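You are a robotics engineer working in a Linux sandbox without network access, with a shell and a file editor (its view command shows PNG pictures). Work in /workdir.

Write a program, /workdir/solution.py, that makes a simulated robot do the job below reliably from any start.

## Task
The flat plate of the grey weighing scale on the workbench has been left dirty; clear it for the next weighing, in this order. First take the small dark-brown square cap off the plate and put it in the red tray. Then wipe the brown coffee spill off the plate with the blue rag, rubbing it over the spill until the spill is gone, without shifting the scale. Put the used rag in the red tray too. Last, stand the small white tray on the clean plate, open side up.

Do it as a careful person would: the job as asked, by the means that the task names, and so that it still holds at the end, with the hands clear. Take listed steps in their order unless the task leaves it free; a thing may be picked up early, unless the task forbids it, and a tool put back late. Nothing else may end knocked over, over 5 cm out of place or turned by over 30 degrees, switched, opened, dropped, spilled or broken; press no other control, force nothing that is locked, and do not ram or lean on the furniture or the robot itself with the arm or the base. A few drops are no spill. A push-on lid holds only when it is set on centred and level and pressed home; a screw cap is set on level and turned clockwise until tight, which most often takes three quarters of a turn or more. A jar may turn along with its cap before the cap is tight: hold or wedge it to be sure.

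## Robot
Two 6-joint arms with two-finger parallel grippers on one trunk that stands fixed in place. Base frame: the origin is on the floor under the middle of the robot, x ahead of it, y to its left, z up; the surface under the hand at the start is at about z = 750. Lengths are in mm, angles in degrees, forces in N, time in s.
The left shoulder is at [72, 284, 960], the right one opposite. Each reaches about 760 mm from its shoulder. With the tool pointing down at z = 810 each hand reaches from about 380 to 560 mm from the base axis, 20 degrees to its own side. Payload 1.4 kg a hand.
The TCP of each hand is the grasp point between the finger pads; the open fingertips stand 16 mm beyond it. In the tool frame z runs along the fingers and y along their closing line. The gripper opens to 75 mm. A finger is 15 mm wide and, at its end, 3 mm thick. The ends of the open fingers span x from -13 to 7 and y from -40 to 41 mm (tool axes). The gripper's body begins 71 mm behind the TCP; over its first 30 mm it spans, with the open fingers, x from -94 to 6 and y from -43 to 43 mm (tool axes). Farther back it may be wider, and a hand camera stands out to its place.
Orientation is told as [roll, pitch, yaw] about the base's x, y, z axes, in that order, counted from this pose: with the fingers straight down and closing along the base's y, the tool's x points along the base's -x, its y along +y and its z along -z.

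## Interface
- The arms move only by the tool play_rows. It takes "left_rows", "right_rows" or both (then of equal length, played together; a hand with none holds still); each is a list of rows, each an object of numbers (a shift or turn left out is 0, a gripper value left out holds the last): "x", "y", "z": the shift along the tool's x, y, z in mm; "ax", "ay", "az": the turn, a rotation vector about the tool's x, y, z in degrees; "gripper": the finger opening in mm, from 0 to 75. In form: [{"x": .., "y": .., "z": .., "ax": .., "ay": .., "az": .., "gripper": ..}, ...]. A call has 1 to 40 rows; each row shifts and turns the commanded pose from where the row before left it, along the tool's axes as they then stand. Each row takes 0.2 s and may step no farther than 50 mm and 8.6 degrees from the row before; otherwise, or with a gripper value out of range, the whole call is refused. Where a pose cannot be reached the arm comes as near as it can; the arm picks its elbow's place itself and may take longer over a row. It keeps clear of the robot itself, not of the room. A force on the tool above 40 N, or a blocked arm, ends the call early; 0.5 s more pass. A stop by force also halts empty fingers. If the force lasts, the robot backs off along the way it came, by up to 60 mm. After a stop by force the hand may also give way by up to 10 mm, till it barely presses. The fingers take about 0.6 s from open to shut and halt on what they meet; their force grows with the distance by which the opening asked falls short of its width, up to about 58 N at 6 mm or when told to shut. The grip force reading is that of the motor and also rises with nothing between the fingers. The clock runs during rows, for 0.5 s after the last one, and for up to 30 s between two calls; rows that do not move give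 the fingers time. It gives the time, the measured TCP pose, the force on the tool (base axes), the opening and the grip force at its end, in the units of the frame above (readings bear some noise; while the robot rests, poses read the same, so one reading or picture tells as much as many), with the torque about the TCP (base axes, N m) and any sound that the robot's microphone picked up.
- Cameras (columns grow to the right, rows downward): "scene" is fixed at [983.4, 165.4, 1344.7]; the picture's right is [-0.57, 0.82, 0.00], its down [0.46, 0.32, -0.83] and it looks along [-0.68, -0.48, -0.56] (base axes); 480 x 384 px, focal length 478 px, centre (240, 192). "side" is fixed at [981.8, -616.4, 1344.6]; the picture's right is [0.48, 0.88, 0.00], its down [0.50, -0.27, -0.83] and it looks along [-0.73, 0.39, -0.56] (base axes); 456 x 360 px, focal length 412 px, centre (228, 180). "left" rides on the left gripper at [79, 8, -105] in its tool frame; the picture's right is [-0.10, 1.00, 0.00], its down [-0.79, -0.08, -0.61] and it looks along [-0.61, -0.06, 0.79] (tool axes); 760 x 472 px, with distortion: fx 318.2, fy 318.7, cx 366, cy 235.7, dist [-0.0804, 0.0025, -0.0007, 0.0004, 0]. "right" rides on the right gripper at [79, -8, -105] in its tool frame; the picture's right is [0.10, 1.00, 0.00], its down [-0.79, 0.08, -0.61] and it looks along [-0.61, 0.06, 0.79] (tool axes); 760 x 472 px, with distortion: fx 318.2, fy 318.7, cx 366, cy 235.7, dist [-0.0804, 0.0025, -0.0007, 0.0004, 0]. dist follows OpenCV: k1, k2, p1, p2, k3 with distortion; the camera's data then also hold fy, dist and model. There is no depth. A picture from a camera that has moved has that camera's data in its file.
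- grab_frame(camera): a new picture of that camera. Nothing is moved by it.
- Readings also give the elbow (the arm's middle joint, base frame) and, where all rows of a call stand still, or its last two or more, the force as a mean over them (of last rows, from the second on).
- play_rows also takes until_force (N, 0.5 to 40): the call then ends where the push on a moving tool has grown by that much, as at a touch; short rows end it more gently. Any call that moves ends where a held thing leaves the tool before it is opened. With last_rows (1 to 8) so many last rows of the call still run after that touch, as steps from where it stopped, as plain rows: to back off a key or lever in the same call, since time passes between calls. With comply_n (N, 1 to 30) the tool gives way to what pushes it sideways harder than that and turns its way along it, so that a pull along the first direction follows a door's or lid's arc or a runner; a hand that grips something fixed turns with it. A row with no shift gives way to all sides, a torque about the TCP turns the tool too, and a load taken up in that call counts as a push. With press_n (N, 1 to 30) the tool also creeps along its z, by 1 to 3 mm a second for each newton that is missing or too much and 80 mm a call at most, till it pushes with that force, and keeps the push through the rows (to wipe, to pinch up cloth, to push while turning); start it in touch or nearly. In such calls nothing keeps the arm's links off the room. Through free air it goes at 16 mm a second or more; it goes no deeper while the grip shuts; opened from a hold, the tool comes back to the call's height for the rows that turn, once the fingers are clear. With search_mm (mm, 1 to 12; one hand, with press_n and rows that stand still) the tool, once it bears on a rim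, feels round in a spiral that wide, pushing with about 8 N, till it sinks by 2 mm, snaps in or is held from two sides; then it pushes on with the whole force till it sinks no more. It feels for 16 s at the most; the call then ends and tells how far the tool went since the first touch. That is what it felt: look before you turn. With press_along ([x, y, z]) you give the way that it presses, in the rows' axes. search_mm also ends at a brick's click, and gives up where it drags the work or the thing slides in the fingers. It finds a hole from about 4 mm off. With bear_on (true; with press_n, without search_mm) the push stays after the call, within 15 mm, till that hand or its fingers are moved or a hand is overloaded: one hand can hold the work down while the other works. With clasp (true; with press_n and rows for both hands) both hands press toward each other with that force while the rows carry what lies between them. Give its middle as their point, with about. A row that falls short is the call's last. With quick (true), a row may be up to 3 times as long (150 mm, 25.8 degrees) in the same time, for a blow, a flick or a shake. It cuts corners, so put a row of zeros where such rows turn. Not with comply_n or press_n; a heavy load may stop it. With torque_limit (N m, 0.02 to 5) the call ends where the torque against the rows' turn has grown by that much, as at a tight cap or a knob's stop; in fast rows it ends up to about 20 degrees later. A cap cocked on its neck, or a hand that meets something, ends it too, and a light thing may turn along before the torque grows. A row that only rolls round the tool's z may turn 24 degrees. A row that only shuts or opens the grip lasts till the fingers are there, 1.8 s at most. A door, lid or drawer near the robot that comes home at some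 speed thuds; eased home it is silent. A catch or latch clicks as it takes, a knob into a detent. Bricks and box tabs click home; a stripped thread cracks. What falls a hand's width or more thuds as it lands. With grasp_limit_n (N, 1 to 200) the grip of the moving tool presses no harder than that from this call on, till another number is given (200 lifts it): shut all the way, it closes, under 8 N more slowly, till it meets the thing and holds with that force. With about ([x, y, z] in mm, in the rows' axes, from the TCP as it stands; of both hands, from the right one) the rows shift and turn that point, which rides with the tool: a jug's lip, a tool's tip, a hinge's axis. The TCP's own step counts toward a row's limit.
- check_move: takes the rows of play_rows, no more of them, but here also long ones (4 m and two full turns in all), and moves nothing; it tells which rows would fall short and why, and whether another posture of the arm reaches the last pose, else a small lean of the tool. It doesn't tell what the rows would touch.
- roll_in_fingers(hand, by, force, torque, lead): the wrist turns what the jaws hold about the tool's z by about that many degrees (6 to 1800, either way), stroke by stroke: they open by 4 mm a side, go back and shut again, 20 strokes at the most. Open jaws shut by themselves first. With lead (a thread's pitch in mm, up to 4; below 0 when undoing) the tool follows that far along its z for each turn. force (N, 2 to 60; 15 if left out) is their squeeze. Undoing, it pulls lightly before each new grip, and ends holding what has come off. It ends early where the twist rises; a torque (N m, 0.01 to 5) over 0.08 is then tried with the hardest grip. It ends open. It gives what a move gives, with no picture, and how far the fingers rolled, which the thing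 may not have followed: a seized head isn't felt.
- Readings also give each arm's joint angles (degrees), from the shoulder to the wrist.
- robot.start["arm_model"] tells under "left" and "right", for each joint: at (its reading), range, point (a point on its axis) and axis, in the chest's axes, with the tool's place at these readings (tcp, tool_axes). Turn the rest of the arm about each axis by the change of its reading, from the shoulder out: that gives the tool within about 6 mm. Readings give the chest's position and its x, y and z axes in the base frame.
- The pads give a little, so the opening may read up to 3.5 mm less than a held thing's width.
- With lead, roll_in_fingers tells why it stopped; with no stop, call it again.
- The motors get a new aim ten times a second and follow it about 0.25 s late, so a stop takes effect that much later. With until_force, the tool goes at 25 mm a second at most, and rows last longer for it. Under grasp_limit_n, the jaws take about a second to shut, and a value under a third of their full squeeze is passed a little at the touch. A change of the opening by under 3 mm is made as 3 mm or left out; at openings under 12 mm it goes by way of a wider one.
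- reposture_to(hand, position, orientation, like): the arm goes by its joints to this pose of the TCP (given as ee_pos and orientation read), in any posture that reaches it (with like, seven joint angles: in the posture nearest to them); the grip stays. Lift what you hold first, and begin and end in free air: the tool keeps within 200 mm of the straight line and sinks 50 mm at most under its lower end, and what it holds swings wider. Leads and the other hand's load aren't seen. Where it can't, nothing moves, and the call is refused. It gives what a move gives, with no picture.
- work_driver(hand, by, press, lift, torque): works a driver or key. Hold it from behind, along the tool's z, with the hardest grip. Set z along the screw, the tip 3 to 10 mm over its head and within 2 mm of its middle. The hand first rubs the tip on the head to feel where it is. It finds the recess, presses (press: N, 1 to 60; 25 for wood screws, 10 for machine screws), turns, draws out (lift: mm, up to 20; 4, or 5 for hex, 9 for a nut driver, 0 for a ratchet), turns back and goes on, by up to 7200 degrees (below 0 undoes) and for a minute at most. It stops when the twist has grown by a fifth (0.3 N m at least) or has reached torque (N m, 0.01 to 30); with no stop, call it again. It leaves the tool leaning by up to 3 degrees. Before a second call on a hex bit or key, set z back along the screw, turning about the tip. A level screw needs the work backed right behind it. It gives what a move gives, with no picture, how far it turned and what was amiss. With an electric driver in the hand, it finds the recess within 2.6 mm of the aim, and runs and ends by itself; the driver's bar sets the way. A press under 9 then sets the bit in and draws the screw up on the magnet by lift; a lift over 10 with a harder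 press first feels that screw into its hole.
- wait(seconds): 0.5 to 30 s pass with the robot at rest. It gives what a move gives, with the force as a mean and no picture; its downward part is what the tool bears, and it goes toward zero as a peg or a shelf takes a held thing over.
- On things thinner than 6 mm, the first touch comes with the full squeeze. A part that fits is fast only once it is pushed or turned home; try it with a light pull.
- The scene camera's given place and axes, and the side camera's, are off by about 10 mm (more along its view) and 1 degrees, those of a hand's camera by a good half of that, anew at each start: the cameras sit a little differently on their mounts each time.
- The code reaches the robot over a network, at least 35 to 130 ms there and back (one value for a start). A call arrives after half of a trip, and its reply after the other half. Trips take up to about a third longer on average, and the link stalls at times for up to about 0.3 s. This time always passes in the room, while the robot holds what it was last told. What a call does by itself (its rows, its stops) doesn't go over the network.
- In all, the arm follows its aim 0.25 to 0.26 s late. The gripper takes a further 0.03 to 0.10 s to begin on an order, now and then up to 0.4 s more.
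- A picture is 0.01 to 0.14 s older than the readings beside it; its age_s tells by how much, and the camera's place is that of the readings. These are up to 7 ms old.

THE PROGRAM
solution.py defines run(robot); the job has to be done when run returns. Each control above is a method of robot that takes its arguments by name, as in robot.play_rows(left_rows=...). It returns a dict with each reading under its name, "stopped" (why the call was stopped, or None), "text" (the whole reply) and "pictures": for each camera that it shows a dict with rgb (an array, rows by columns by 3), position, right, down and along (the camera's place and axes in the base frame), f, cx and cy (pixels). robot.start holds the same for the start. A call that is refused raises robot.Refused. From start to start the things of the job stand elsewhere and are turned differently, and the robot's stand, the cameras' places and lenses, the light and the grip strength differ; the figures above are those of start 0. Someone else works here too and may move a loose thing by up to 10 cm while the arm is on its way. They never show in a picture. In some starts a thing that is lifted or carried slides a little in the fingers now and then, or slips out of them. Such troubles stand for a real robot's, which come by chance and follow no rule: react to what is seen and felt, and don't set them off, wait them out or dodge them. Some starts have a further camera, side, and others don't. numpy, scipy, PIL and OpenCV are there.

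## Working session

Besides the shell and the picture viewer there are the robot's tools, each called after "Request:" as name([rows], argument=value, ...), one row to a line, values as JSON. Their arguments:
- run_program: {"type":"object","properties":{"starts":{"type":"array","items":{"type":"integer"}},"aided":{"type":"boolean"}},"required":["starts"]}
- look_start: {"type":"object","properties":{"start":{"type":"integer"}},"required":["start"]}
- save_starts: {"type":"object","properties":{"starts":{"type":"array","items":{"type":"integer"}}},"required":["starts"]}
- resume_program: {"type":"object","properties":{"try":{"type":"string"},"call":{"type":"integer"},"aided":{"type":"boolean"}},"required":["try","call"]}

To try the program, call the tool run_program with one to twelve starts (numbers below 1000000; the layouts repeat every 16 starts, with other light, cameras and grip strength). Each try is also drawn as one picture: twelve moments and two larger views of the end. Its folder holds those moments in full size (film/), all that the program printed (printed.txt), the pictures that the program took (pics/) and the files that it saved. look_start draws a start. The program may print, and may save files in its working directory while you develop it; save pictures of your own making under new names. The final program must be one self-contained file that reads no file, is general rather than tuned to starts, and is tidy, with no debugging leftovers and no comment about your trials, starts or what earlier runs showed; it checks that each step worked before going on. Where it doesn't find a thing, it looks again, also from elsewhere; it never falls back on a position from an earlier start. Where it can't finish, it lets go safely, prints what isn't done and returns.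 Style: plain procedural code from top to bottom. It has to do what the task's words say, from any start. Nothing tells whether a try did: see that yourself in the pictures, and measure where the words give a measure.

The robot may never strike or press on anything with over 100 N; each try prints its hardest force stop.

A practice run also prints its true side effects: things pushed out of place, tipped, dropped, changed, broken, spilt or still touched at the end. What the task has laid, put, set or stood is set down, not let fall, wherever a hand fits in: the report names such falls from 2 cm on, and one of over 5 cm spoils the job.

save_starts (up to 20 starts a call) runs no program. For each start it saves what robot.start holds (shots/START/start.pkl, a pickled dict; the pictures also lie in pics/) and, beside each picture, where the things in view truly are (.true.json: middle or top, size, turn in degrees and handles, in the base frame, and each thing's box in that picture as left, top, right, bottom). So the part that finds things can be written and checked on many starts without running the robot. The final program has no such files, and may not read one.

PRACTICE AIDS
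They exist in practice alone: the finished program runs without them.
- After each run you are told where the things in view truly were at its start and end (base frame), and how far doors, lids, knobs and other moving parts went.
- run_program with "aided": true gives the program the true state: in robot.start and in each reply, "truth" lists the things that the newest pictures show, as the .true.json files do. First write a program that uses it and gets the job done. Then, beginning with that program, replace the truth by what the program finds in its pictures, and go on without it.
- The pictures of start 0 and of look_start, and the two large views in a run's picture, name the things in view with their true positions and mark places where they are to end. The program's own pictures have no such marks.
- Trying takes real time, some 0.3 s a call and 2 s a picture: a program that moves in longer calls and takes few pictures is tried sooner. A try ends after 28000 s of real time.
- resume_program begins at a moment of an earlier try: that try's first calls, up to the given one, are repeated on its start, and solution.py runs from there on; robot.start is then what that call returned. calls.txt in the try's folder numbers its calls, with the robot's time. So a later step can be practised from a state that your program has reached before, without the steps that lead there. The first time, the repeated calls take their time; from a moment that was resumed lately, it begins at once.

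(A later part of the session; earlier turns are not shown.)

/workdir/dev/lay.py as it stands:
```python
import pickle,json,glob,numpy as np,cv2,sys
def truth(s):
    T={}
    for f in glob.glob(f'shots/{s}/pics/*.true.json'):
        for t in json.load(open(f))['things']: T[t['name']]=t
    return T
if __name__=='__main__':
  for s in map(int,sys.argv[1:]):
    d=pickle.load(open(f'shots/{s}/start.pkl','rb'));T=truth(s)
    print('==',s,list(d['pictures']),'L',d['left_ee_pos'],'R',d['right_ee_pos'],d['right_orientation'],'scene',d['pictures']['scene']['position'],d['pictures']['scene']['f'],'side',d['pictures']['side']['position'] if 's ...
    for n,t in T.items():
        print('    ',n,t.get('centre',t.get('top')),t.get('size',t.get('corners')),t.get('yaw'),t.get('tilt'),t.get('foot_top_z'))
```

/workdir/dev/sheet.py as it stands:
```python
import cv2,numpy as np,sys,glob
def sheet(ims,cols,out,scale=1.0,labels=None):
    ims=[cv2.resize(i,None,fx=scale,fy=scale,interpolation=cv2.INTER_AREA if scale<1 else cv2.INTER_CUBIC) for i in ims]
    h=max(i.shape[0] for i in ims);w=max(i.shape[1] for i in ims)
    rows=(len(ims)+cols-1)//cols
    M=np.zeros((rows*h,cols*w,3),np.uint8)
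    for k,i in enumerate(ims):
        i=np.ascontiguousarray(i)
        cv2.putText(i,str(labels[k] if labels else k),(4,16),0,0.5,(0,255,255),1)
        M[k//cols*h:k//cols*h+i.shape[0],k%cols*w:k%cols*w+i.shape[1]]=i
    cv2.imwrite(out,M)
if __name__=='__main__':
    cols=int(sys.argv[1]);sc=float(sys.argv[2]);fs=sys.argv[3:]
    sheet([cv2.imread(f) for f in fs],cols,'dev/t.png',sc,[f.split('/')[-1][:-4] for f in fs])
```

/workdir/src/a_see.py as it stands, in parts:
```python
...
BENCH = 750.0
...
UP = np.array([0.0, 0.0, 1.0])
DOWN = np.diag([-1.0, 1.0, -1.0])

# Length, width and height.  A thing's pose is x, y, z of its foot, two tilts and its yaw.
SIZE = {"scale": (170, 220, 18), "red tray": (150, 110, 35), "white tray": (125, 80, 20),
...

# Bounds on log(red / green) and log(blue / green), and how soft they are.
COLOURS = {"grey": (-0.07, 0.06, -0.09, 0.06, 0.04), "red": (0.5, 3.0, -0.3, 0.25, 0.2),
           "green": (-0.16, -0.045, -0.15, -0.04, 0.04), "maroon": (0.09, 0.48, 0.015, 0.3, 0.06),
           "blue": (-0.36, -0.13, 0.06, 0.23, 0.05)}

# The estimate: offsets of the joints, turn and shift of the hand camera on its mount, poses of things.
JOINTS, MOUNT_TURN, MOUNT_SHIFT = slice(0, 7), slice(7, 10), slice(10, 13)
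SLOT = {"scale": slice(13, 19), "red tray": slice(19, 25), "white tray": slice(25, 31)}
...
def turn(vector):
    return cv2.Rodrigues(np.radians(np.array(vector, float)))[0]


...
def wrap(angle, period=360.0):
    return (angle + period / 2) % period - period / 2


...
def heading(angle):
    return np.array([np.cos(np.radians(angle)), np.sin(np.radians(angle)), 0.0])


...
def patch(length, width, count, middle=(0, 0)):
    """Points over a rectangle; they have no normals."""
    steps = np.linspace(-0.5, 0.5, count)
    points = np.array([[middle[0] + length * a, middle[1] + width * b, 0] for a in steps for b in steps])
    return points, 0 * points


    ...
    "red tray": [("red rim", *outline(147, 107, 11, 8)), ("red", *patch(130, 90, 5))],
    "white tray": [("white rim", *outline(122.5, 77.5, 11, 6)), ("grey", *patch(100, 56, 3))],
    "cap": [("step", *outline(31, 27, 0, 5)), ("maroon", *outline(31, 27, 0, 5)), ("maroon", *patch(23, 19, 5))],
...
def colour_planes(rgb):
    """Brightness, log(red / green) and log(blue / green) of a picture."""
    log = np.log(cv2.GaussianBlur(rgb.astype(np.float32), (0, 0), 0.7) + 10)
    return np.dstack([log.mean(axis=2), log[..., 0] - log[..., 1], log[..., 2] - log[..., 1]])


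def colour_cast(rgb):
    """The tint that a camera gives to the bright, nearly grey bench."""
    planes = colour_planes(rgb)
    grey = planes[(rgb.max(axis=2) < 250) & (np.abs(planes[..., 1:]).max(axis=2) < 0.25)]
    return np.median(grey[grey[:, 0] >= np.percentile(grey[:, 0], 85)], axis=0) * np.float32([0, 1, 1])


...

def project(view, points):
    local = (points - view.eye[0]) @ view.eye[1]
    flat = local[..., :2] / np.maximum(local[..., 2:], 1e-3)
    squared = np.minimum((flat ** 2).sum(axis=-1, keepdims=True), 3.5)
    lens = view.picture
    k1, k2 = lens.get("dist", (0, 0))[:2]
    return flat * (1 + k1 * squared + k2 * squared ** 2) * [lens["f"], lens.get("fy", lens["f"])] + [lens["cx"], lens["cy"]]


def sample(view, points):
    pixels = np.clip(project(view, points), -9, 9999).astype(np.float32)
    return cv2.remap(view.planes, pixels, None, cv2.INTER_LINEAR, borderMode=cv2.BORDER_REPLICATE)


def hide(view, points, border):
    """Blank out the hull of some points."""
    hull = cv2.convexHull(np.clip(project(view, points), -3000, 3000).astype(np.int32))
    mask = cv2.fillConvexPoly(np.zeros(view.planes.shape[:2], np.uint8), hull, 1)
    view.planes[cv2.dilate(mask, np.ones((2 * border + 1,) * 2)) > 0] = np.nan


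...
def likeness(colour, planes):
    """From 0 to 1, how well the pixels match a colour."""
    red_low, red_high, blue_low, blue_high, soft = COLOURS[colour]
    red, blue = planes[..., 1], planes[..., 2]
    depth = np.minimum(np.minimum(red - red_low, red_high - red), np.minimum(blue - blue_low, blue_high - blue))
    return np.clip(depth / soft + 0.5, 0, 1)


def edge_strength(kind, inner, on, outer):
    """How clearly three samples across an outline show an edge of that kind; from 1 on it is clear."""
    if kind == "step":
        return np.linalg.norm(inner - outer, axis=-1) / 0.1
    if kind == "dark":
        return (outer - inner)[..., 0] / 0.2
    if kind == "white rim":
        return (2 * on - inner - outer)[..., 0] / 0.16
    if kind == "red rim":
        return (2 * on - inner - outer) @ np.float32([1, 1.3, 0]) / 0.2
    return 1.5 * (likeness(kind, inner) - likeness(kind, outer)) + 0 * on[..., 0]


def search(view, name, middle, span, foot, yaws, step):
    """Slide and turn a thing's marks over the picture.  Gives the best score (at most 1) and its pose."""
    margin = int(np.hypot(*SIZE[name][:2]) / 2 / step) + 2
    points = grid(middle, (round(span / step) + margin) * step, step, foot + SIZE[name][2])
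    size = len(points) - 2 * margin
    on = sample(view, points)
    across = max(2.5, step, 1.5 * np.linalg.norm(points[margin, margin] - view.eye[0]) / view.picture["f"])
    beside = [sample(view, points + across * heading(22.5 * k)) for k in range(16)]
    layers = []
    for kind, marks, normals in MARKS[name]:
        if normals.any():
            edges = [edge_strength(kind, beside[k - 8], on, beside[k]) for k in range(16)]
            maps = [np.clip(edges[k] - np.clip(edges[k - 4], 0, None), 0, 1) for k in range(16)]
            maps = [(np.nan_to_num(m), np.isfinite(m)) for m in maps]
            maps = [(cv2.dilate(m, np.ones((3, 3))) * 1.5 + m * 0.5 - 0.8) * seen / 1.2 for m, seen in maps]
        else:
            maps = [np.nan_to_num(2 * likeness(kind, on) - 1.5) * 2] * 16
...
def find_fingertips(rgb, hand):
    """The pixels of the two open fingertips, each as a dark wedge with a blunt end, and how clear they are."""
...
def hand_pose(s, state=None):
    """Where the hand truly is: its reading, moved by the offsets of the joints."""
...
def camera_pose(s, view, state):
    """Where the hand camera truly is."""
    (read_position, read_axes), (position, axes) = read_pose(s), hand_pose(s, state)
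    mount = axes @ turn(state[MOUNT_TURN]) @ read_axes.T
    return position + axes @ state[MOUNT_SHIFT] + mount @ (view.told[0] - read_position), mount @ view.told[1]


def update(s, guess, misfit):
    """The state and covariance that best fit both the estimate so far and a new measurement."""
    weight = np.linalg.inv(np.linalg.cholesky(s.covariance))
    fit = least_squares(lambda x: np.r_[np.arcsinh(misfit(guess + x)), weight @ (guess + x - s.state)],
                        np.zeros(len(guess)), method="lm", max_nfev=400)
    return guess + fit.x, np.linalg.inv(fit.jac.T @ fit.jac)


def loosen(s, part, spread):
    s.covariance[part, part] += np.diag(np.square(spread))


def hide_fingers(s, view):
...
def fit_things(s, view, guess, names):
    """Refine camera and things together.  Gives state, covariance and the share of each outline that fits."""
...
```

```bash
cd /workdir && python3 - <<'E'
s=open('src/a_see.py').read()
s=s.replace('''# Bounds on log(red / green) and log(blue / green), and how soft they are.
COLOURS = {"grey": (-0.07, 0.06, -0.09, 0.06, 0.04), "red": (0.5, 3.0, -0.3, 0.25, 0.2),
           "green": (-0.16, -0.045, -0.15, -0.04, 0.04), "maroon": (0.09, 0.48, 0.015, 0.3, 0.06),
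           "blue": (-0.36, -0.13, 0.06, 0.23, 0.05)}
''','''# Lower and upper bounds on brightness, log(red / green) and log(blue / green), and how soft they are.
COLOURS = {"grey": ((-1.2, -0.07, -0.07), (9, 0.05, 0.06), (0.3, 0.04, 0.04)),
           "white": ((-0.6, -0.04, -0.11), (9, 0.07, 0.03), (0.3, 0.04, 0.04)),
           "green": ((-1.2, -0.16, -0.15), (9, -0.045, -0.04), (0.3, 0.04, 0.04)),
           "blue": ((-1.6, -0.36, 0.06), (9, -0.13, 0.23), (0.3, 0.05, 0.05)),
           "red": ((-9, 0.5, -0.3), (9, 9, 0.25), (0.3, 0.2, 0.2)),
           "maroon": ((-9, 0.09, 0.015), (9, 0.48, 0.3), (0.3, 0.06, 0.06))}
''')
s=s.replace('''DOWN = np.diag([-1.0, 1.0, -1.0])
''','''DOWN = np.diag([-1.0, 1.0, -1.0])
BEAM = np.array([[-70.0, -432.0, 798.0], [172.0, 432.0, 866.0]])  # the robot's own cross beam
''')
s=s.replace('''("grey", *patch(100, 56, 3))''','''("white", *patch(95, 50, 4))''')
a=s.index('def colour_cast');b=s.index('def project')
s=s[:a]+'''def bench_colour(planes):
    """The colour that a picture gives to the bright, nearly grey bench."""
    grey = planes[(planes[..., 0] < 5.55) & (np.abs(planes[..., 1:]).max(axis=2) < 0.25)]
    return np.median(grey[grey[:, 0] >= np.percentile(grey[:, 0], 85)], axis=0)


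def make_view(picture, tint=None):
    """A picture in colours counted from the bench's, with its camera.  Hidden pixels are NaN."""
    planes = colour_planes(picture["rgb"])
    bench = bench_colour(planes)
    if tint is not None:
        bench[1:] = tint
    planes -= bench
    planes[[0, -1]] = planes[:, [0, -1]] = np.nan
    axes = np.array([picture["right"], picture["down"], picture["along"]], float).T
    told = np.array(picture["position"], float), Rotation.from_matrix(axes).as_matrix()
    return SimpleNamespace(picture=picture, planes=planes, tint=bench[1:], told=told, eye=told)


'''+s[b:]
a=s.index('def sample');b=s.index('def hide(')
s=s[:a]+'''def sample(view, points):
    """The colours at a two-dimensional array of points; NaN where they are hidden, also behind the beam."""
    pixels = np.clip(project(view, points), -9, 9999).astype(np.float32)
    colours = cv2.remap(view.planes, pixels, None, cv2.INTER_LINEAR, borderMode=cv2.BORDER_REPLICATE)
    low, high = ((corner - view.eye[0]) / (points - view.eye[0] + 1e-6) for corner in BEAM)
    enter, leave = np.minimum(low, high).max(axis=-1), np.maximum(low, high).min(axis=-1)
    colours[np.maximum(enter, 0) < np.minimum(leave, 1)] = np.nan
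    return colours


'''+s[b:]
a=s.index('    red_low, red_high');b=s.index('def edge_strength')
s=s[:a]+'''    low, high, soft = np.float32(COLOURS[colour])
    return np.clip((np.minimum(planes - low, high - planes) / soft).min(axis=-1) + 0.5, 0, 1)


'''+s[b:]
s=s.replace('''    beside = [sample(view, points + across * heading(22.5 * k)) for k in range(16)]
''','''    beside = [cv2.warpAffine(on, np.c_[np.eye(2), -across / step * heading(22.5 * k)[:2]], on.shape[:2],
                             borderMode=cv2.BORDER_REPLICATE) for k in range(16)]
''')
s+='''

def start_estimate(s, hand):
    s.hand, s.arm = hand, s.robot.start["arm_model"][hand]
    s.state = np.zeros(31)
    s.covariance = np.diag(np.square([1.5, 2, 0.01, 2.5, 3.5, 2.5, 2.5] + [0.6] * 3 + [7] * 3 + [1] * 18))
    s.angles = np.array(s.reading[hand + "_joint angles"], float)
    s.known, s.tint = set(), None


def set_thing(s, name, pose, level=True):
    """Start afresh with a thing's pose; its height and tilt are left open unless it stands level."""
    part = SLOT[name]
    s.state[part] = pose
    s.covariance[part, :] = s.covariance[:, part] = 0
    loosen(s, part, [60, 60, 0.3, 0.2, 0.2, 20] if level else [60, 60, 10, 8, 8, 20])


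def take_view(s):
    """A new picture from the working hand.  The joints' offsets drift as the joints turn."""
    angles = np.array(s.reading[s.hand + "_joint angles"], float)
    loosen(s, JOINTS, np.minimum(0.1 + 0.1 * np.sqrt(np.abs(angles - s.angles)), 0.6))
    s.angles = angles
    view = make_view(s.robot.grab_frame(camera=s.hand)["pictures"][s.hand], s.tint)
    view.eye = camera_pose(s, view, s.state)
    hide_fingers(s, view)
    s.view = view
    return view


def seat_camera(s, view, rgb):
    """Learn how the camera sits on the hand from where it sees the open fingertips."""
    pixels, score = find_fingertips(rgb, s.hand)

    def misfit(state):
        position, axes = hand_pose(s, state)
        view.eye = camera_pose(s, view, state)
        return (project(view, np.array([(6, -39, 15.5), (6, 39, 15.5)]) @ axes.T + position) - pixels).ravel() / 1.5

    if score > 0.5:
        s.state, s.covariance = update(s, s.state, misfit)
    return score > 0.5


def lock_on(s, spot):
    """Find the scale near a spot while the hand's true tilt is still unknown by several degrees."""
    view = take_view(s)
    trials = []
    for pitch in np.arange(-9, 10, 3):
        for roll in np.arange(-6, 7, 3):
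            guess = s.state.copy()
            guess[MOUNT_TURN] += [roll, pitch, 0]
            view.eye = camera_pose(s, view, guess)
            score, guess[SLOT["scale"]] = search(view, "scale", spot, 160, BENCH, np.arange(0, 360, 6), 4)
            trials.append((score, guess))
    fits = []
    for score, guess in sorted(trials, key=lambda trial: -trial[0])[:4]:
        set_thing(s, "scale", guess[SLOT["scale"]])
        view.eye = camera_pose(s, view, guess)
        fits.append(fit_things(s, view, guess, ["scale"]))
        note("lock", score, guess[MOUNT_TURN], guess[SLOT["scale"]], fits[-1][2], fits[-1][0][:7])  #DEV
    state, covariance, shares = max(fits, key=lambda fit: fit[2]["scale"][0])
    if shares["scale"][0] < 0.55:
        return False
    s.state, s.covariance, s.tint = state, covariance, view.tint
    s.known.add("scale")
    view.eye = camera_pose(s, view, state)
    return True
'''
open('src/a_see.py','w').write(s)
E
cat > dev/t3.py <<'E'
import sys,pickle,time;sys.path[:0]=['/workdir/src','/workdir/dev']
import a_see
from a_see import *
from lay import truth
from sheet import sheet
np.set_printoptions(precision=1,suppress=True,linewidth=200)
a_see.note=lambda *a:print('     ',*a) if VERB else None
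VERB=len(sys.argv)>1
def fake(d,pic):
    return SimpleNamespace(start=d,grab_frame=lambda camera:{'pictures':{camera:pic[0]}})
if __name__=='__main__':
  for st in (map(int,sys.argv[1:]) if VERB else range(32)):
    if st%16==1: continue
    d=pickle.load(open(f'shots/{st}/start.pkl','rb'));T=truth(st);pic=[d['pictures']['right']]
    s=SimpleNamespace(robot=fake(d,pic),reading=d);start_estimate(s,'right');t0=time.time()
    ok=seat_camera(s,take_view(s),pic[0]['rgb']);c=np.array(T['kitchen scale']['centre'])
    r=lock_on(s,c+[20,20,0]);p=s.state[SLOT['scale']]
    print(st,ok,r,'scale err',p[:2]-c[:2],round(wrap(p[5]-180),1),'dq',s.state[:7],'mount',s.state[7:13],'%.1f'%(time.time()-t0))
E
python3 dev/t3.py 0 5; python3 dev/t3.py
```

```text
      lock 0.51390994 [-0.2 -3.   0.4] [ 450. -304.  750.    0.    0.  180.] {'scale': (np.float64(0.5363636363636364), np.float64(0.5727272727272728))} [ 0.1  0.3  0.   0.8 -5.5  0.3 -0.1]
      lock 0.5104827 [ 2.8 -3.   0.4] [ 446. -320.  750.    0.    0.  180.] {'scale': (np.float64(0.5272727272727272), np.float64(0.5727272727272728))} [-0.   0.3  0.   0.8 -5.5  0.4 -0. ]
      lock 0.5060369 [2.8 3.  0.4] [ 398. -316.  750.    0.    0.  180.] {'scale': (np.float64(0.5181818181818182), np.float64(0.6090909090909091))} [-0.  -0.1  0.  -0.1  1.2  2.   0. ]
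      lock 0.5041983 [-0.2  3.   0.4] [ 398. -304.  750.    0.    0.  180.] {'scale': (np.float64(0.5181818181818182), np.float64(0.6090909090909091))} [ 0.  -0.1  0.  -0.1  1.3  2.   0. ]
0 True False scale err [-52.  16.] 0.0 dq [-0.  0.  0.  0.  0. -0.  0.] mount [ -0.2  -0.    0.4 -11.2  -1.1   6. ] 4.4
      lock 0.503587 [ 3.   3.  -0.1] [ 438. -328.  750.    0.    0.  180.] {'scale': (np.float64(0.509090909090909), np.float64(0.6181818181818182))} [-0.   0.3  0.   0.5 -0.   1.   0. ]
      lock 0.50145495 [ 0.   0.  -0.1] [ 458. -312.  750.    0.    0.  180.] {'scale': (np.float64(0.5363636363636364), np.float64(0.6181818181818182))} [ 0.   0.3  0.   0.3  0.1  0.8 -0. ]
      lock 0.5010057 [ 6.   3.  -0.1] [ 438. -336.  750.    0.    0.  180.] {'scale': (np.float64(0.509090909090909), np.float64(0.6363636363636364))} [-0.1  0.4  0.   0.7 -0.3 -0.   0. ]
      lock 0.49827123 [ 0.   3.  -0.1] [ 438. -316.  750.    0.    0.  180.] {'scale': (np.float64(0.509090909090909), np.float64(0.6181818181818182))} [-0.   0.3  0.   0.5 -0.1  0.4 -0. ]
5 True False scale err [-12.   4.] 0.0 dq [-0. -0.  0.  0. -0. -0.  0.] mount [ 0.   0.  -0.1 -0.3  4.  -6.5] 4.9
0 True False scale err [-52.  16.] 0.0 dq [-0.  0.  0.  0.  0. -0.  0.] mount [ -0.2  -0.    0.4 -11.2  -1.1   6. ] 4.6
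2 True True scale err [ 9.9 -1.9] 4.5 dq [-0.   0.4  0.   1.4 -3.4  0.6 -0. ] mount [-0.2 -0.1  0.4 -4.9 -2.   1.2] 5.6
3 True True scale err [17.9  4.9] 2.4 dq [-0.   0.1  0.   0.5 -4.3 -0.9  0. ] mount [-0.2 -0.1  0.2 -0.4  0.3  5.7] 4.6
4 True True scale err [ 0.3 -3.7] 1.9 dq [-0.   0.3  0.   0.5 -0.3 -1.7 -0. ] mount [-0.2 -0.   0.2  4.5 -0.6  2.8] 4.6
5 True False scale err [-12.   4.] 0.0 dq [-0. -0.  0.  0. -0. -0.  0.] mount [ 0.   0.  -0.1 -0.3  4.  -6.5] 5.0
6 True False scale err [-40. -24.] 0.0 dq [ 0.  0.  0.  0. -0.  0. -0.] mount [ 0.  -0.  -0.  -2.9  3.1 10.4] 4.6
7 True True scale err [ 31.  -13.5] 3.3 dq [-0.1 -0.   0.   0.8 -7.4  1.6 -0. ] mount [ 0.  -0.2  0.1 -1.8  4.2 -0.5] 5.4
8 True True scale err [15.4 -6.9] 0.5 dq [ 0.   0.2  0.   0.7 -3.9  0.1 -0. ] mount [-0.  -0.1  0.1 11.6 -2.9 -6.4] 5.1
9 True True scale err [10.   7.3] 2.5 dq [ 0.1  0.1  0.   0.4 -2.2 -2.  -0. ] mount [ -0.2  -0.    0.1  11.9  -4.1 -10.7] 4.9
10 False True scale err [12.3 -0.6] 0.1 dq [-0.   0.1  0.   0.6 -4.8 -0.3 -0. ] mount [ 0.  -0.1 -0.   0.9  0.   5.6] 4.5
11 True True scale err [ 38.7 -15.4] 0.9 dq [ 0.1  0.3  0.   0.1 -8.9  2.  -0.4] mount [ 0.1 -0.2  0.1  0.5  4.   3. ] 5.0
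12 True True scale err [17.3 -4.9] 1.2 dq [ 0.  -0.3  0.   0.1 -4.5  1.9 -0.1] mount [ 0.1 -0.1 -0.   8.2  3.8  1.5] 5.5
13 True True scale err [ -1.6 -15. ] -1.9 dq [-0.   0.5  0.   0.7  0.5  1.3  0. ] mount [-0.   0.   0.1  4.2  2.1 -1.1] 4.9
14 True True scale err [ 14.7 -13.1] -0.3 dq [ 0.1 -0.   0.   0.2 -3.7 -0.2 -0.1] mount [-0.  -0.1  0.  -8.1  1.1  7.2] 5.2
15 True True scale err [ 11.2 -20. ] -0.9 dq [ 0.   1.5  0.   3.7 -7.   0.4 -0. ] mount [-0.1 -0.2  0.3 -5.3 -7.2 12.3] 5.7
16 True True scale err [-38.3   1.9] 1.7 dq [ 0.  -0.3  0.  -0.4  1.   2.   0. ] mount [ 0.2  0.1 -0.2  3.   2.2  1.8] 5.1
18 True True scale err [16.2 -6.5] 3.9 dq [-0.1  0.2  0.   0.4 -2.7  0.2  0. ] mount [-0.1 -0.1  0.2  4.4 -1.9 -3.9] 4.8
19 True True scale err [18.5 -0.5] 2.3 dq [ 0.  -0.   0.   0.2 -4.4 -0.1 -0. ] mount [-0.  -0.1 -0.   5.2 -0.6 -8. ] 4.8
20 True True scale err [-2.4 -4.8] 2.9 dq [ 0.   0.7  0.   1.2 -0.3  0.1 -0. ] mount [-0.1  0.   0.2  9.2  1.  -5.9] 4.9
21 True False scale err [-32.   8.] 0.0 dq [-0.  0.  0.  0.  0.  0. -0.] mount [-0.2 -0.   0.3 -7.3 -4.2  2.9] 5.0
22 True True scale err [ 1.3 -8.5] -0.8 dq [ 0.  -0.   0.  -0.   0.2 -0.7 -0. ] mount [-0.2  0.   0.3  2.2 -1.7 -6.3] 5.0
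23 True True scale err [26.9 -0.6] 2.3 dq [-0.  -0.1  0.  -0.1 -6.7 -0.4 -0.1] mount [-0.1 -0.2  0.2  1.4 -4.9  0.4] 4.9
24 False True scale err [ 10.1 -11.7] 1.2 dq [ 0.  -0.3  0.   0.  -2.7  1.1 -0.1] mount [ 0.1 -0.1 -0.   0.5  0.2  2.6] 5.3
25 True True scale err [11.4 -2. ] 3.4 dq [ 0.   0.2  0.   0.7 -3.1 -1.2 -0. ] mount [-0.1 -0.1  0.2 -5.2 -1.  -1. ] 5.0
26 True False scale err [-24.   0.] 0.0 dq [ 0.  0.  0.  0.  0. -0.  0.] mount [ -0.   -0.    0.   -4.7   0.1 -10.8] 4.9
27 True True scale err [ 27.6 -14.9] 1.0 dq [ 0.  -0.3  0.   0.4 -7.4  3.3 -0.2] mount [-0.  -0.2  0.3  2.  -1.8 -5.2] 5.2
28 True True scale err [ 25.2 -11.2] 1.7 dq [ 0.1  0.3  0.   0.3 -6.6  1.2 -0.2] mount [ 0.  -0.1  0.2  2.4  1.9  4.7] 5.0
29 True False scale err [ -4. -32.] 0.0 dq [ 0. -0.  0. -0. -0. -0.  0.] mount [-0.  -0.   0.1  0.3  4.4  2.4] 5.0
30 True True scale err [ 18.1 -12.4] -0.8 dq [-0.  -0.   0.  -0.  -4.  -0.7  0. ] mount [-0.1 -0.1  0.1 -4.2  6.9 -3.1] 5.0
31 True True scale err [  8.2 -12.3] -2.3 dq [-0.1  0.3  0.   0.4 -1.2 -0.6  0. ] mount [-0.1 -0.   0.2 -0.5 -2.5  0.4] 5.2
```

```bash
cd /workdir && cat > solution.py <<'E'
import time
def run(robot):
    f=open('log.txt','w')
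    r=robot.play_rows(right_rows=[dict(x=-20,z=20)]*3); print(r['text'],file=f); print([k for k in r],file=f)
    for rows in ([dict(x=-100)],[dict(x=-400),dict(x=400),dict(z=100),dict(x=200),dict(x=-200),dict(y=10)],[dict(z=150),dict(x=150),dict(x=5),dict(x=5)],[dict(az=170),dict(az=-170)]):
        t=time.time();c=robot.check_move(right_rows=rows); print('---',{k:v for k,v in c.items()},time.time()-t,file=f)
    r=robot.wait(seconds=0.5); print(r['text'],file=f)
    r=robot.play_rows(right_rows=[dict(z=20)]*7+[dict(x=30)]*5); print(r['text'],file=f)
    r=robot.play_rows(right_rows=[dict(x=-30)]*1); print(r['text'],file=f)
    r=robot.play_rows(right_rows=[dict(x=-30)]*4); print(r['text'],file=f)
    r=robot.play_rows(right_rows=[dict(gripper=0)]); print(r['text'],file=f)
    r=robot.play_rows(right_rows=[{}]*25,press_n=3,press_along=[0,0,1]); print(r['text'],file=f)
    r=robot.play_rows(right_rows=[{}]*5); print(r['text'],file=f)
    r=robot.play_rows(right_rows=[dict(z=-10)]*5); print(r['text'],file=f)
E
grep -h -o "stopped in row.*" runs/00*/log.txt runs/00*/printed.txt | sort | uniq | cut -c1-400 | head -5
```

```text
stopped in row 1 (right hand): the force on the tool changed by as much as was asked; the commanded pose now lies on the row's line, as far along as the tool got {'stopped in row 1 (right hand)': "the force on the tool changed by as much as was asked; the commanded pose now lies on the row's line, as far along as the tool got"}
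stopped in row 16 (right hand): the force on the tool changed by as much as was asked; the commanded pose now lies on the row's line, as far along as the tool got {'stopped in row 16 (right hand)': "the force on the tool changed by as much as was asked; the commanded pose now lies on the row's line, as far along as the tool got"}
stopped in row 7 (right hand): the force on the tool changed by as much as was asked; the commanded pose now lies on the row's line, as far along as the tool got {'stopped in row 7 (right hand)': "the force on the tool changed by as much as was asked; the commanded pose now lies on the row's line, as far along as the tool got"}
stopped in row 9 (right hand): the force on the tool changed by as much as was asked; the commanded pose now lies on the row's line, as far along as the tool got {'stopped in row 9 (right hand)': "the force on the tool changed by as much as was asked; the commanded pose now lies on the row's line, as far along as the tool got"}
```

Request:
run_program(starts=[22], aided=true)

```text
start 22: the program ran to its end; ended at 18 s after 13 calls; force stops 0; side effects: rag was laid on the spill, not wiped over it; picture: runs/008_start22/film.png
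truly, at the start (base frame, mm): square bottle cap middle [411.0, -293.0, 781.0], turned 136.0 degrees; reject tray middle [270.0, -235.0, 767.0], turned -180.0 degrees; cleaning rag middle [258.0, -388.0, 751.0], its own corners [[337.0, -306.0, 751.0], [180.0, -309.0, 751.0], [181.0, -466.0, 753.0], [338.0, -463.0, 751.0]], 100% lying open; weighing tray middle [621.0, -370.0, 760.0], turned -9.0 degrees; kitchen scale pan top [450.0, -338.0, 768.0], turned -180.0 degrees; kitchen scale tare button middle [395.0, -234.0, 769.0], slid to -0.0 (shut 0.0, open 2.0); staking pin middle [139.0, -535.0, 796.0], slid to -0.0 (shut 0.0, open 6.0); kitchen scale middle [450.0, -320.0, 759.0], turned -180.0 degrees; right press trigger middle [73.0, -498.0, 785.0], slid to -0.0 (shut 0.0, open 3.0)
truly, at the end (base frame, mm): square bottle cap middle [411.0, -293.0, 781.0], turned 136.0 degrees; reject tray middle [270.0, -235.0, 767.0], turned -180.0 degrees; cleaning rag middle [257.0, -388.0, 751.0], its own corners [[335.0, -305.0, 751.0], [178.0, -310.0, 751.0], [180.0, -467.0, 753.0], [338.0, -462.0, 751.0]], 100% lying open; weighing tray middle [621.0, -370.0, 760.0], turned -9.0 degrees; kitchen scale pan top [450.0, -338.0, 768.0], turned -180.0 degrees; kitchen scale middle [450.0, -320.0, 759.0], turned -180.0 degrees; kitchen scale tare button middle [395.0, -234.0, 769.0], slid to -0.0 (shut 0.0, open 2.0); right press trigger middle [73.0, -498.0, 785.0], slid to -0.0 (shut 0.0, open 3.0); wand stem middle [414.0, -697.0, 763.0], turned -115.0 degrees; middle press air lever middle [682.0, -486.0, 794.0], turned to 0.0 degrees (shut 90.0, open 0.0); wand stem middle [462.0, -710.0, 763.0], turned 157.0 degrees; parts tray middle [440.0, -730.0, 762.0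], turned 177.0 degrees; wand stem middle [487.0, -726.0, 763.0], turned 164.0 degrees; wand stem middle [433.0, -760.0, 763.0], turned -96.0 degrees
truly, parts that move: kitchen scale tare button slides from 0 (shut) to 2 (open) mm: -0 at the start, -0 to -0 on the way, -0 at the end; staking pin slides from 0 (shut) to 6 (open) mm: -0 at the start, -0 to -0 on the way, -0 at the end; right press trigger slides from 0 (shut) to 3 (open) mm: -0 at the start, -0 to -0 on the way, -0 at the end; middle press air lever turns from 90 (shut) to 0 (open) degrees: 0 at the start, 0 to 0 on the way, 0 at the end
```

```bash
cd /workdir && grep -v -E "^left_|chest|elbow|wrist_torque" runs/008_start22/log.txt | cut -c1-900; cat runs/008_start22/calls.txt | cut -c1-150
```

```text
time_s: 1.2
right_ee_pos: [320.8, -357.8, 944.5]
right_orientation: [0.3, 0.0, 0.6]
right_contact_force: [-5.3, -0.3, -1.2]
right_finger_gap: 75.0
right_grip_force: 0.0
right_joint angles: [-10.8, 8.9, 0.0, 103.1, 68.1, 89.7, -11.4]
right joints allow a turn about the tool's z of: [130.0, -110.0]
--- {'stopped': None, 'text': 'every row is in reach', 'every row is in reach': '', 'truth': [{'name': 'square bottle cap', 'centre': [411.0, -293.0, 781.0], 'size': [31.0, 27.0, 26.0], 'yaw': 136.0, 'tilt': 0, 'foot_top_z': [768.0, 794.0]}, {'name': 'reject tray', 'centre': [270.0, -235.0, 767.0], 'size': [150.0, 110.0, 35.0], 'yaw': -180.0, 'tilt': 0, 'foot_top_z': [750.0, 785.0]}, {'name': 'cleaning rag', 'centre': [258.0, -388.0, 751.0], 'corners': [[181.0, -466.0, 753.0], [338.0, -463.0, 751.0], [337.0, -306.0, 751.0], [180.0, -309.0, 751.0]], 'top_z': 753.0, 'own_corners': [[337.0, -306.0, 751.0], [180.0, -309.0, 751.0], [181.0, -466.0, 753.0], [338.0, -463.0, 751.0]], 'lies_open': 1.0}, {'name': 'weighing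 tray', 'centre': [621.0, -370.0, 760.0], 'size': [125.0, 80.0, 20.0], 'yaw': -9.0, 'tilt': 0, 'foot_top_z': [750.0, 770.0]}, {'name': 'kitchen scale pan', 'top': [450.0, -338.0, 
--- {'stopped': None, 'text': 'right hand would fall short: row 1, 2, 4, 5 (row 1: joint 4 at its end (1 is at the shoulder); short by 242.0 mm and 0.0 degrees; another posture of the arm reaches the last pose)', 'right hand would fall short': 'row 1, 2, 4, 5 (row 1: joint 4 at its end (1 is at the shoulder); short by 242.0 mm and 0.0 degrees; another posture of the arm reaches the last pose)', 'truth': [{'name': 'square bottle cap', 'centre': [411.0, -293.0, 781.0], 'size': [31.0, 27.0, 26.0], 'yaw': 136.0, 'tilt': 0, 'foot_top_z': [768.0, 794.0]}, {'name': 'reject tray', 'centre': [270.0, -235.0, 767.0], 'size': [150.0, 110.0, 35.0], 'yaw': -180.0, 'tilt': 0, 'foot_top_z': [750.0, 785.0]}, {'name': 'cleaning rag', 'centre': [258.0, -388.0, 751.0], 'corners': [[181.0, -466.0, 753.0], [338.0, -463.0, 751.0], [337.0, -306.0, 751.0], [180.0, -309.0, 751.0]], 'top_z': 753.0, 'own_corners': 
--- {'stopped': None, 'text': "right hand would fall short: row 4 (row 4: the arm would meet the robot's body; short by 7.0 mm and 0.0 degrees; no clear posture reaches the last pose from here)", 'right hand would fall short': "row 4 (row 4: the arm would meet the robot's body; short by 7.0 mm and 0.0 degrees; no clear posture reaches the last pose from here)", 'truth': [{'name': 'square bottle cap', 'centre': [411.0, -293.0, 781.0], 'size': [31.0, 27.0, 26.0], 'yaw': 136.0, 'tilt': 0, 'foot_top_z': [768.0, 794.0]}, {'name': 'reject tray', 'centre': [270.0, -235.0, 767.0], 'size': [150.0, 110.0, 35.0], 'yaw': -180.0, 'tilt': 0, 'foot_top_z': [750.0, 785.0]}, {'name': 'cleaning rag', 'centre': [258.0, -388.0, 751.0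], 'corners': [[181.0, -466.0, 753.0], [338.0, -463.0, 751.0], [337.0, -306.0, 751.0], [180.0, -309.0, 751.0]], 'top_z': 753.0, 'own_corners': [[337.0, -306.0, 751.0], [180.0, -
--- {'stopped': None, 'text': 'right hand would fall short: row 1, 2 (row 1: joint 6 at its end (1 is at the shoulder); short by 1.0 mm and 31.0 degrees; another posture of the arm reaches the last pose)', 'right hand would fall short': 'row 1, 2 (row 1: joint 6 at its end (1 is at the shoulder); short by 1.0 mm and 31.0 degrees; another posture of the arm reaches the last pose)', 'truth': [{'name': 'square bottle cap', 'centre': [411.0, -293.0, 781.0], 'size': [31.0, 27.0, 26.0], 'yaw': 136.0, 'tilt': 0, 'foot_top_z': [768.0, 794.0]}, {'name': 'reject tray', 'centre': [270.0, -235.0, 767.0], 'size': [150.0, 110.0, 35.0], 'yaw': -180.0, 'tilt': 0, 'foot_top_z': [750.0, 785.0]}, {'name': 'cleaning rag', 'centre': [258.0, -388.0, 751.0], 'corners': [[181.0, -466.0, 753.0], [338.0, -463.0, 751.0], [337.0, -306.0, 751.0], [180.0, -309.0, 751.0]], 'top_z': 753.0, 'own_corners': [[337.0, -306.
time_s: 2.7
right_ee_pos: [320.8, -357.8, 944.5]
right_orientation: [0.3, 0.0, 0.6]
right_contact_force: [-3.6, -0.4, -1.3]
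right_mean force: [-3.7, 0.01, -1.29]
right_finger_gap: 75.0
right_grip_force: 0.1
right_joint angles: [-10.8, 8.9, 0.0, 103.1, 68.1, 89.7, -11.4]
time_s: 5.7
right_ee_pos: [176.5, -358.1, 803.5]
right_orientation: [0.2, 0.0, 0.4]
right_contact_force: [3.9, -0.6, -2.4]
right_finger_gap: 75.0
right_grip_force: 0.0
right_joint angles: [-20.0, -5.9, 0.0, 154.7, 31.3, 89.8, -20.4]
right joints allow a turn about the tool's z of: [0.0, 0.0]
time_s: 6.5
right_ee_pos: [204.0, -358.4, 804.2]
right_orientation: [0.1, -0.3, 0.5]
right_contact_force: [-3.4, -0.4, 0.6]
right_finger_gap: 75.0
right_grip_force: 0.0
right_joint angles: [-17.4, -0.3, 0.0, 149.4, 30.7, 89.8, -17.8]
right joints allow a turn about the tool's z of: [10.0, -30.0]
time_s: 8.0
right_ee_pos: [325.2, -357.5, 804.4]
right_orientation: [0.2, -0.7, 0.5]
right_contact_force: [-6.2, 0.3, 0.4]
right_finger_gap: 75.0
right_grip_force: 0.0
right_joint angles: [-10.6, 21.5, 0.0, 121.7, 36.1, 89.7, -11.1]
right joints allow a turn about the tool's z of: [130.0, -110.0]
time_s: 9.2
right_ee_pos: [325.7, -357.5, 804.4]
right_orientation: [0.1, -0.8, 0.6]
right_contact_force: [-3.3, 0.5, 0.6]
right_mean force: [-3.38, -0.04, 0.43]
right_finger_gap: 0.0
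right_grip_force: 41.7
right_joint angles: [-10.6, 21.5, 0.0, 121.7, 36.0, 89.7, -11.2]
right joints allow a turn about the tool's z of: [130.0, -110.0]
time_s: 14.8
right_ee_pos: [328.0, -357.2, 765.9]
right_orientation: [0.1, -0.8, 0.7]
right_contact_force: [0.1, 0.4, 5.8]
right_mean force: [-1.11, -0.13, 3.89]
right_finger_gap: 0.0
right_grip_force: 41.6
right_joint angles: [-10.4, 28.0, 0.0, 123.4, 27.8, 89.7, -11.1]
right joints allow a turn about the tool's z of: [130.0, -110.0]
time_s: 16.4
right_ee_pos: [328.0, -357.2, 765.8]
right_orientation: [0.1, -0.8, 0.7]
right_contact_force: [-0.4, -0.8, 6.4]
right_mean force: [-0.72, -0.38, 6.27]
right_finger_gap: 0.0
right_grip_force: 41.6
right_joint angles: [-10.4, 28.0, 0.0, 123.4, 27.8, 89.7, -11.1]
right joints allow a turn about the tool's z of: [130.0, -110.0]
time_s: 18.1
right_ee_pos: [322.1, -356.0, 803.8]
right_orientation: [0.3, 0.4, 0.7]
right_contact_force: [0.2, -0.4, -2.2]
right_finger_gap: 0.0
right_grip_force: 42.1
right_joint angles: [-10.4, 22.0, 0.0, 121.5, 37.0, 89.7, -11.1]
right joints allow a turn about the tool's z of: [130.0, -110.0]
1 1.2 s play_rows
2 1.3 s check_move
3 1.4 s check_move
4 1.5 s check_move
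5 1.6 s check_move
6 2.7 s wait
7 5.7 s play_rows
8 6.5 s play_rows
9 8.0 s play_rows
10 9.2 s play_rows
11 14.8 s play_rows
12 16.4 s play_rows
13 18.1 s play_rows
```

```bash
cd /workdir && grep -e "^---" runs/008_start22/log.txt | awk '{print $NF}'; python3 dev/sheet.py 3 0.65 runs/006_start22/pics/0{43,46,54,65,69,79}_right.png
```

```text
0.2509312629699707
0.46292948722839355
0.3005082607269287
0.3513917922973633
```

View /workdir/dev/t.png

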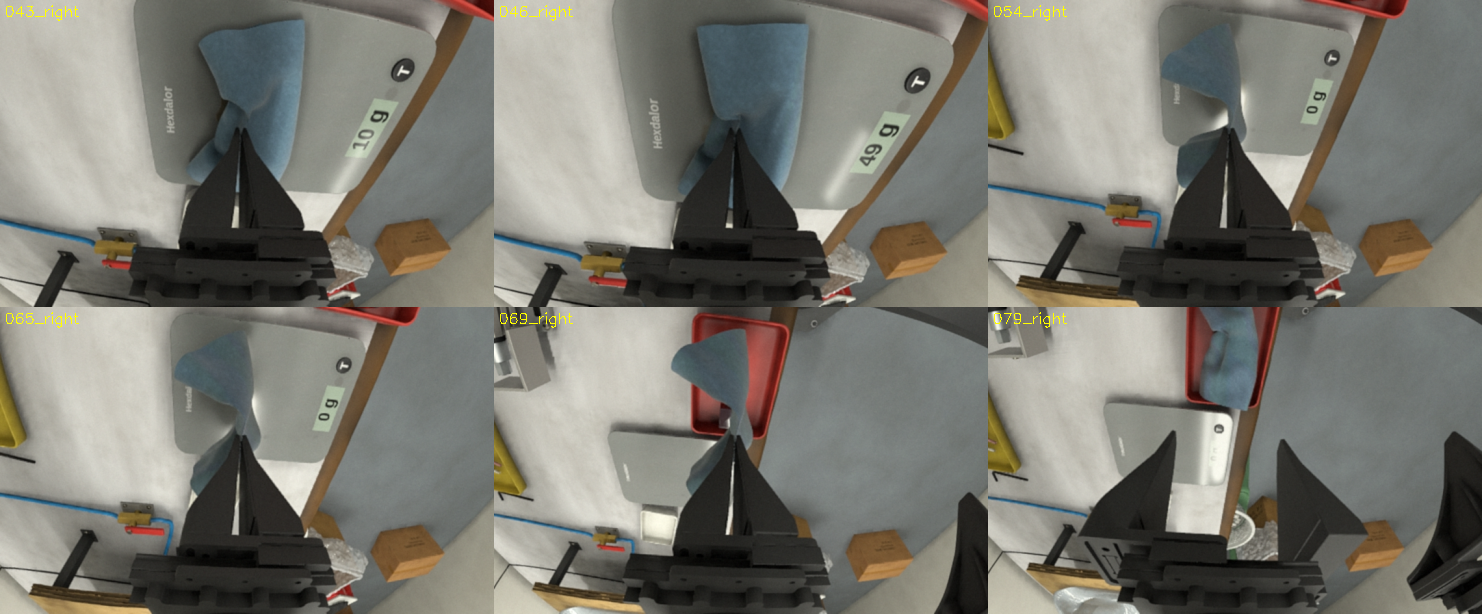

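```bash
cd /workdir && cat > dev/v4.py <<'E'
import sys;sys.path[:0]=['/workdir/src','/workdir/dev']
from a_see import *
from sheet import sheet
np.set_printoptions(precision=2,suppress=True,linewidth=200)
rd=lambda n:cv2.imread(f'runs/006_start22/pics/{n:03d}_right.png')[...,::-1].copy()
t=bench_colour(colour_planes(rd(0)));ims=[]
for n,boxes in ((54,[(300,70,370,110),(600,100,700,200)]),(69,[(310,70,370,110),(600,100,700,200)]),(79,[(345,20,400,140)]),(25,[]),(18,[]),(65,[])):
    P=colour_planes(rd(n));P-=np.r_[bench_colour(P)[0],t[1:]]
    for b in boxes:print(n,np.percentile(P[b[1]:b[3],b[0]:b[2]].reshape(-1,3),[3,50,97],axis=0).T.ravel())
    im=rd(n)[...,::-1];br=cv2.GaussianBlur(P[...,1]-P[...,2],(0,0),1.5)
    ims+=[im,np.dstack([likeness('blue',P)*255,np.clip(br/.15,0,1)*255,likeness('maroon',P)*255]).astype(np.uint8)]
sheet(ims,4,'dev/t.png',.52)
E
python3 dev/v4.py
```

```text
54 [-0.82 -0.78 -0.72 -0.21 -0.17 -0.11  0.07  0.11  0.13]
54 [-0.51 -0.48 -0.42 -0.06 -0.05 -0.04  0.02  0.03  0.04]
69 [-0.9  -0.83 -0.78 -0.2  -0.16 -0.13  0.06  0.11  0.13]
69 [-0.49 -0.46 -0.44 -0.06 -0.05 -0.04  0.02  0.03  0.05]
79 [-0.9  -0.58 -0.44 -0.24 -0.19 -0.1   0.06  0.09  0.15]
```

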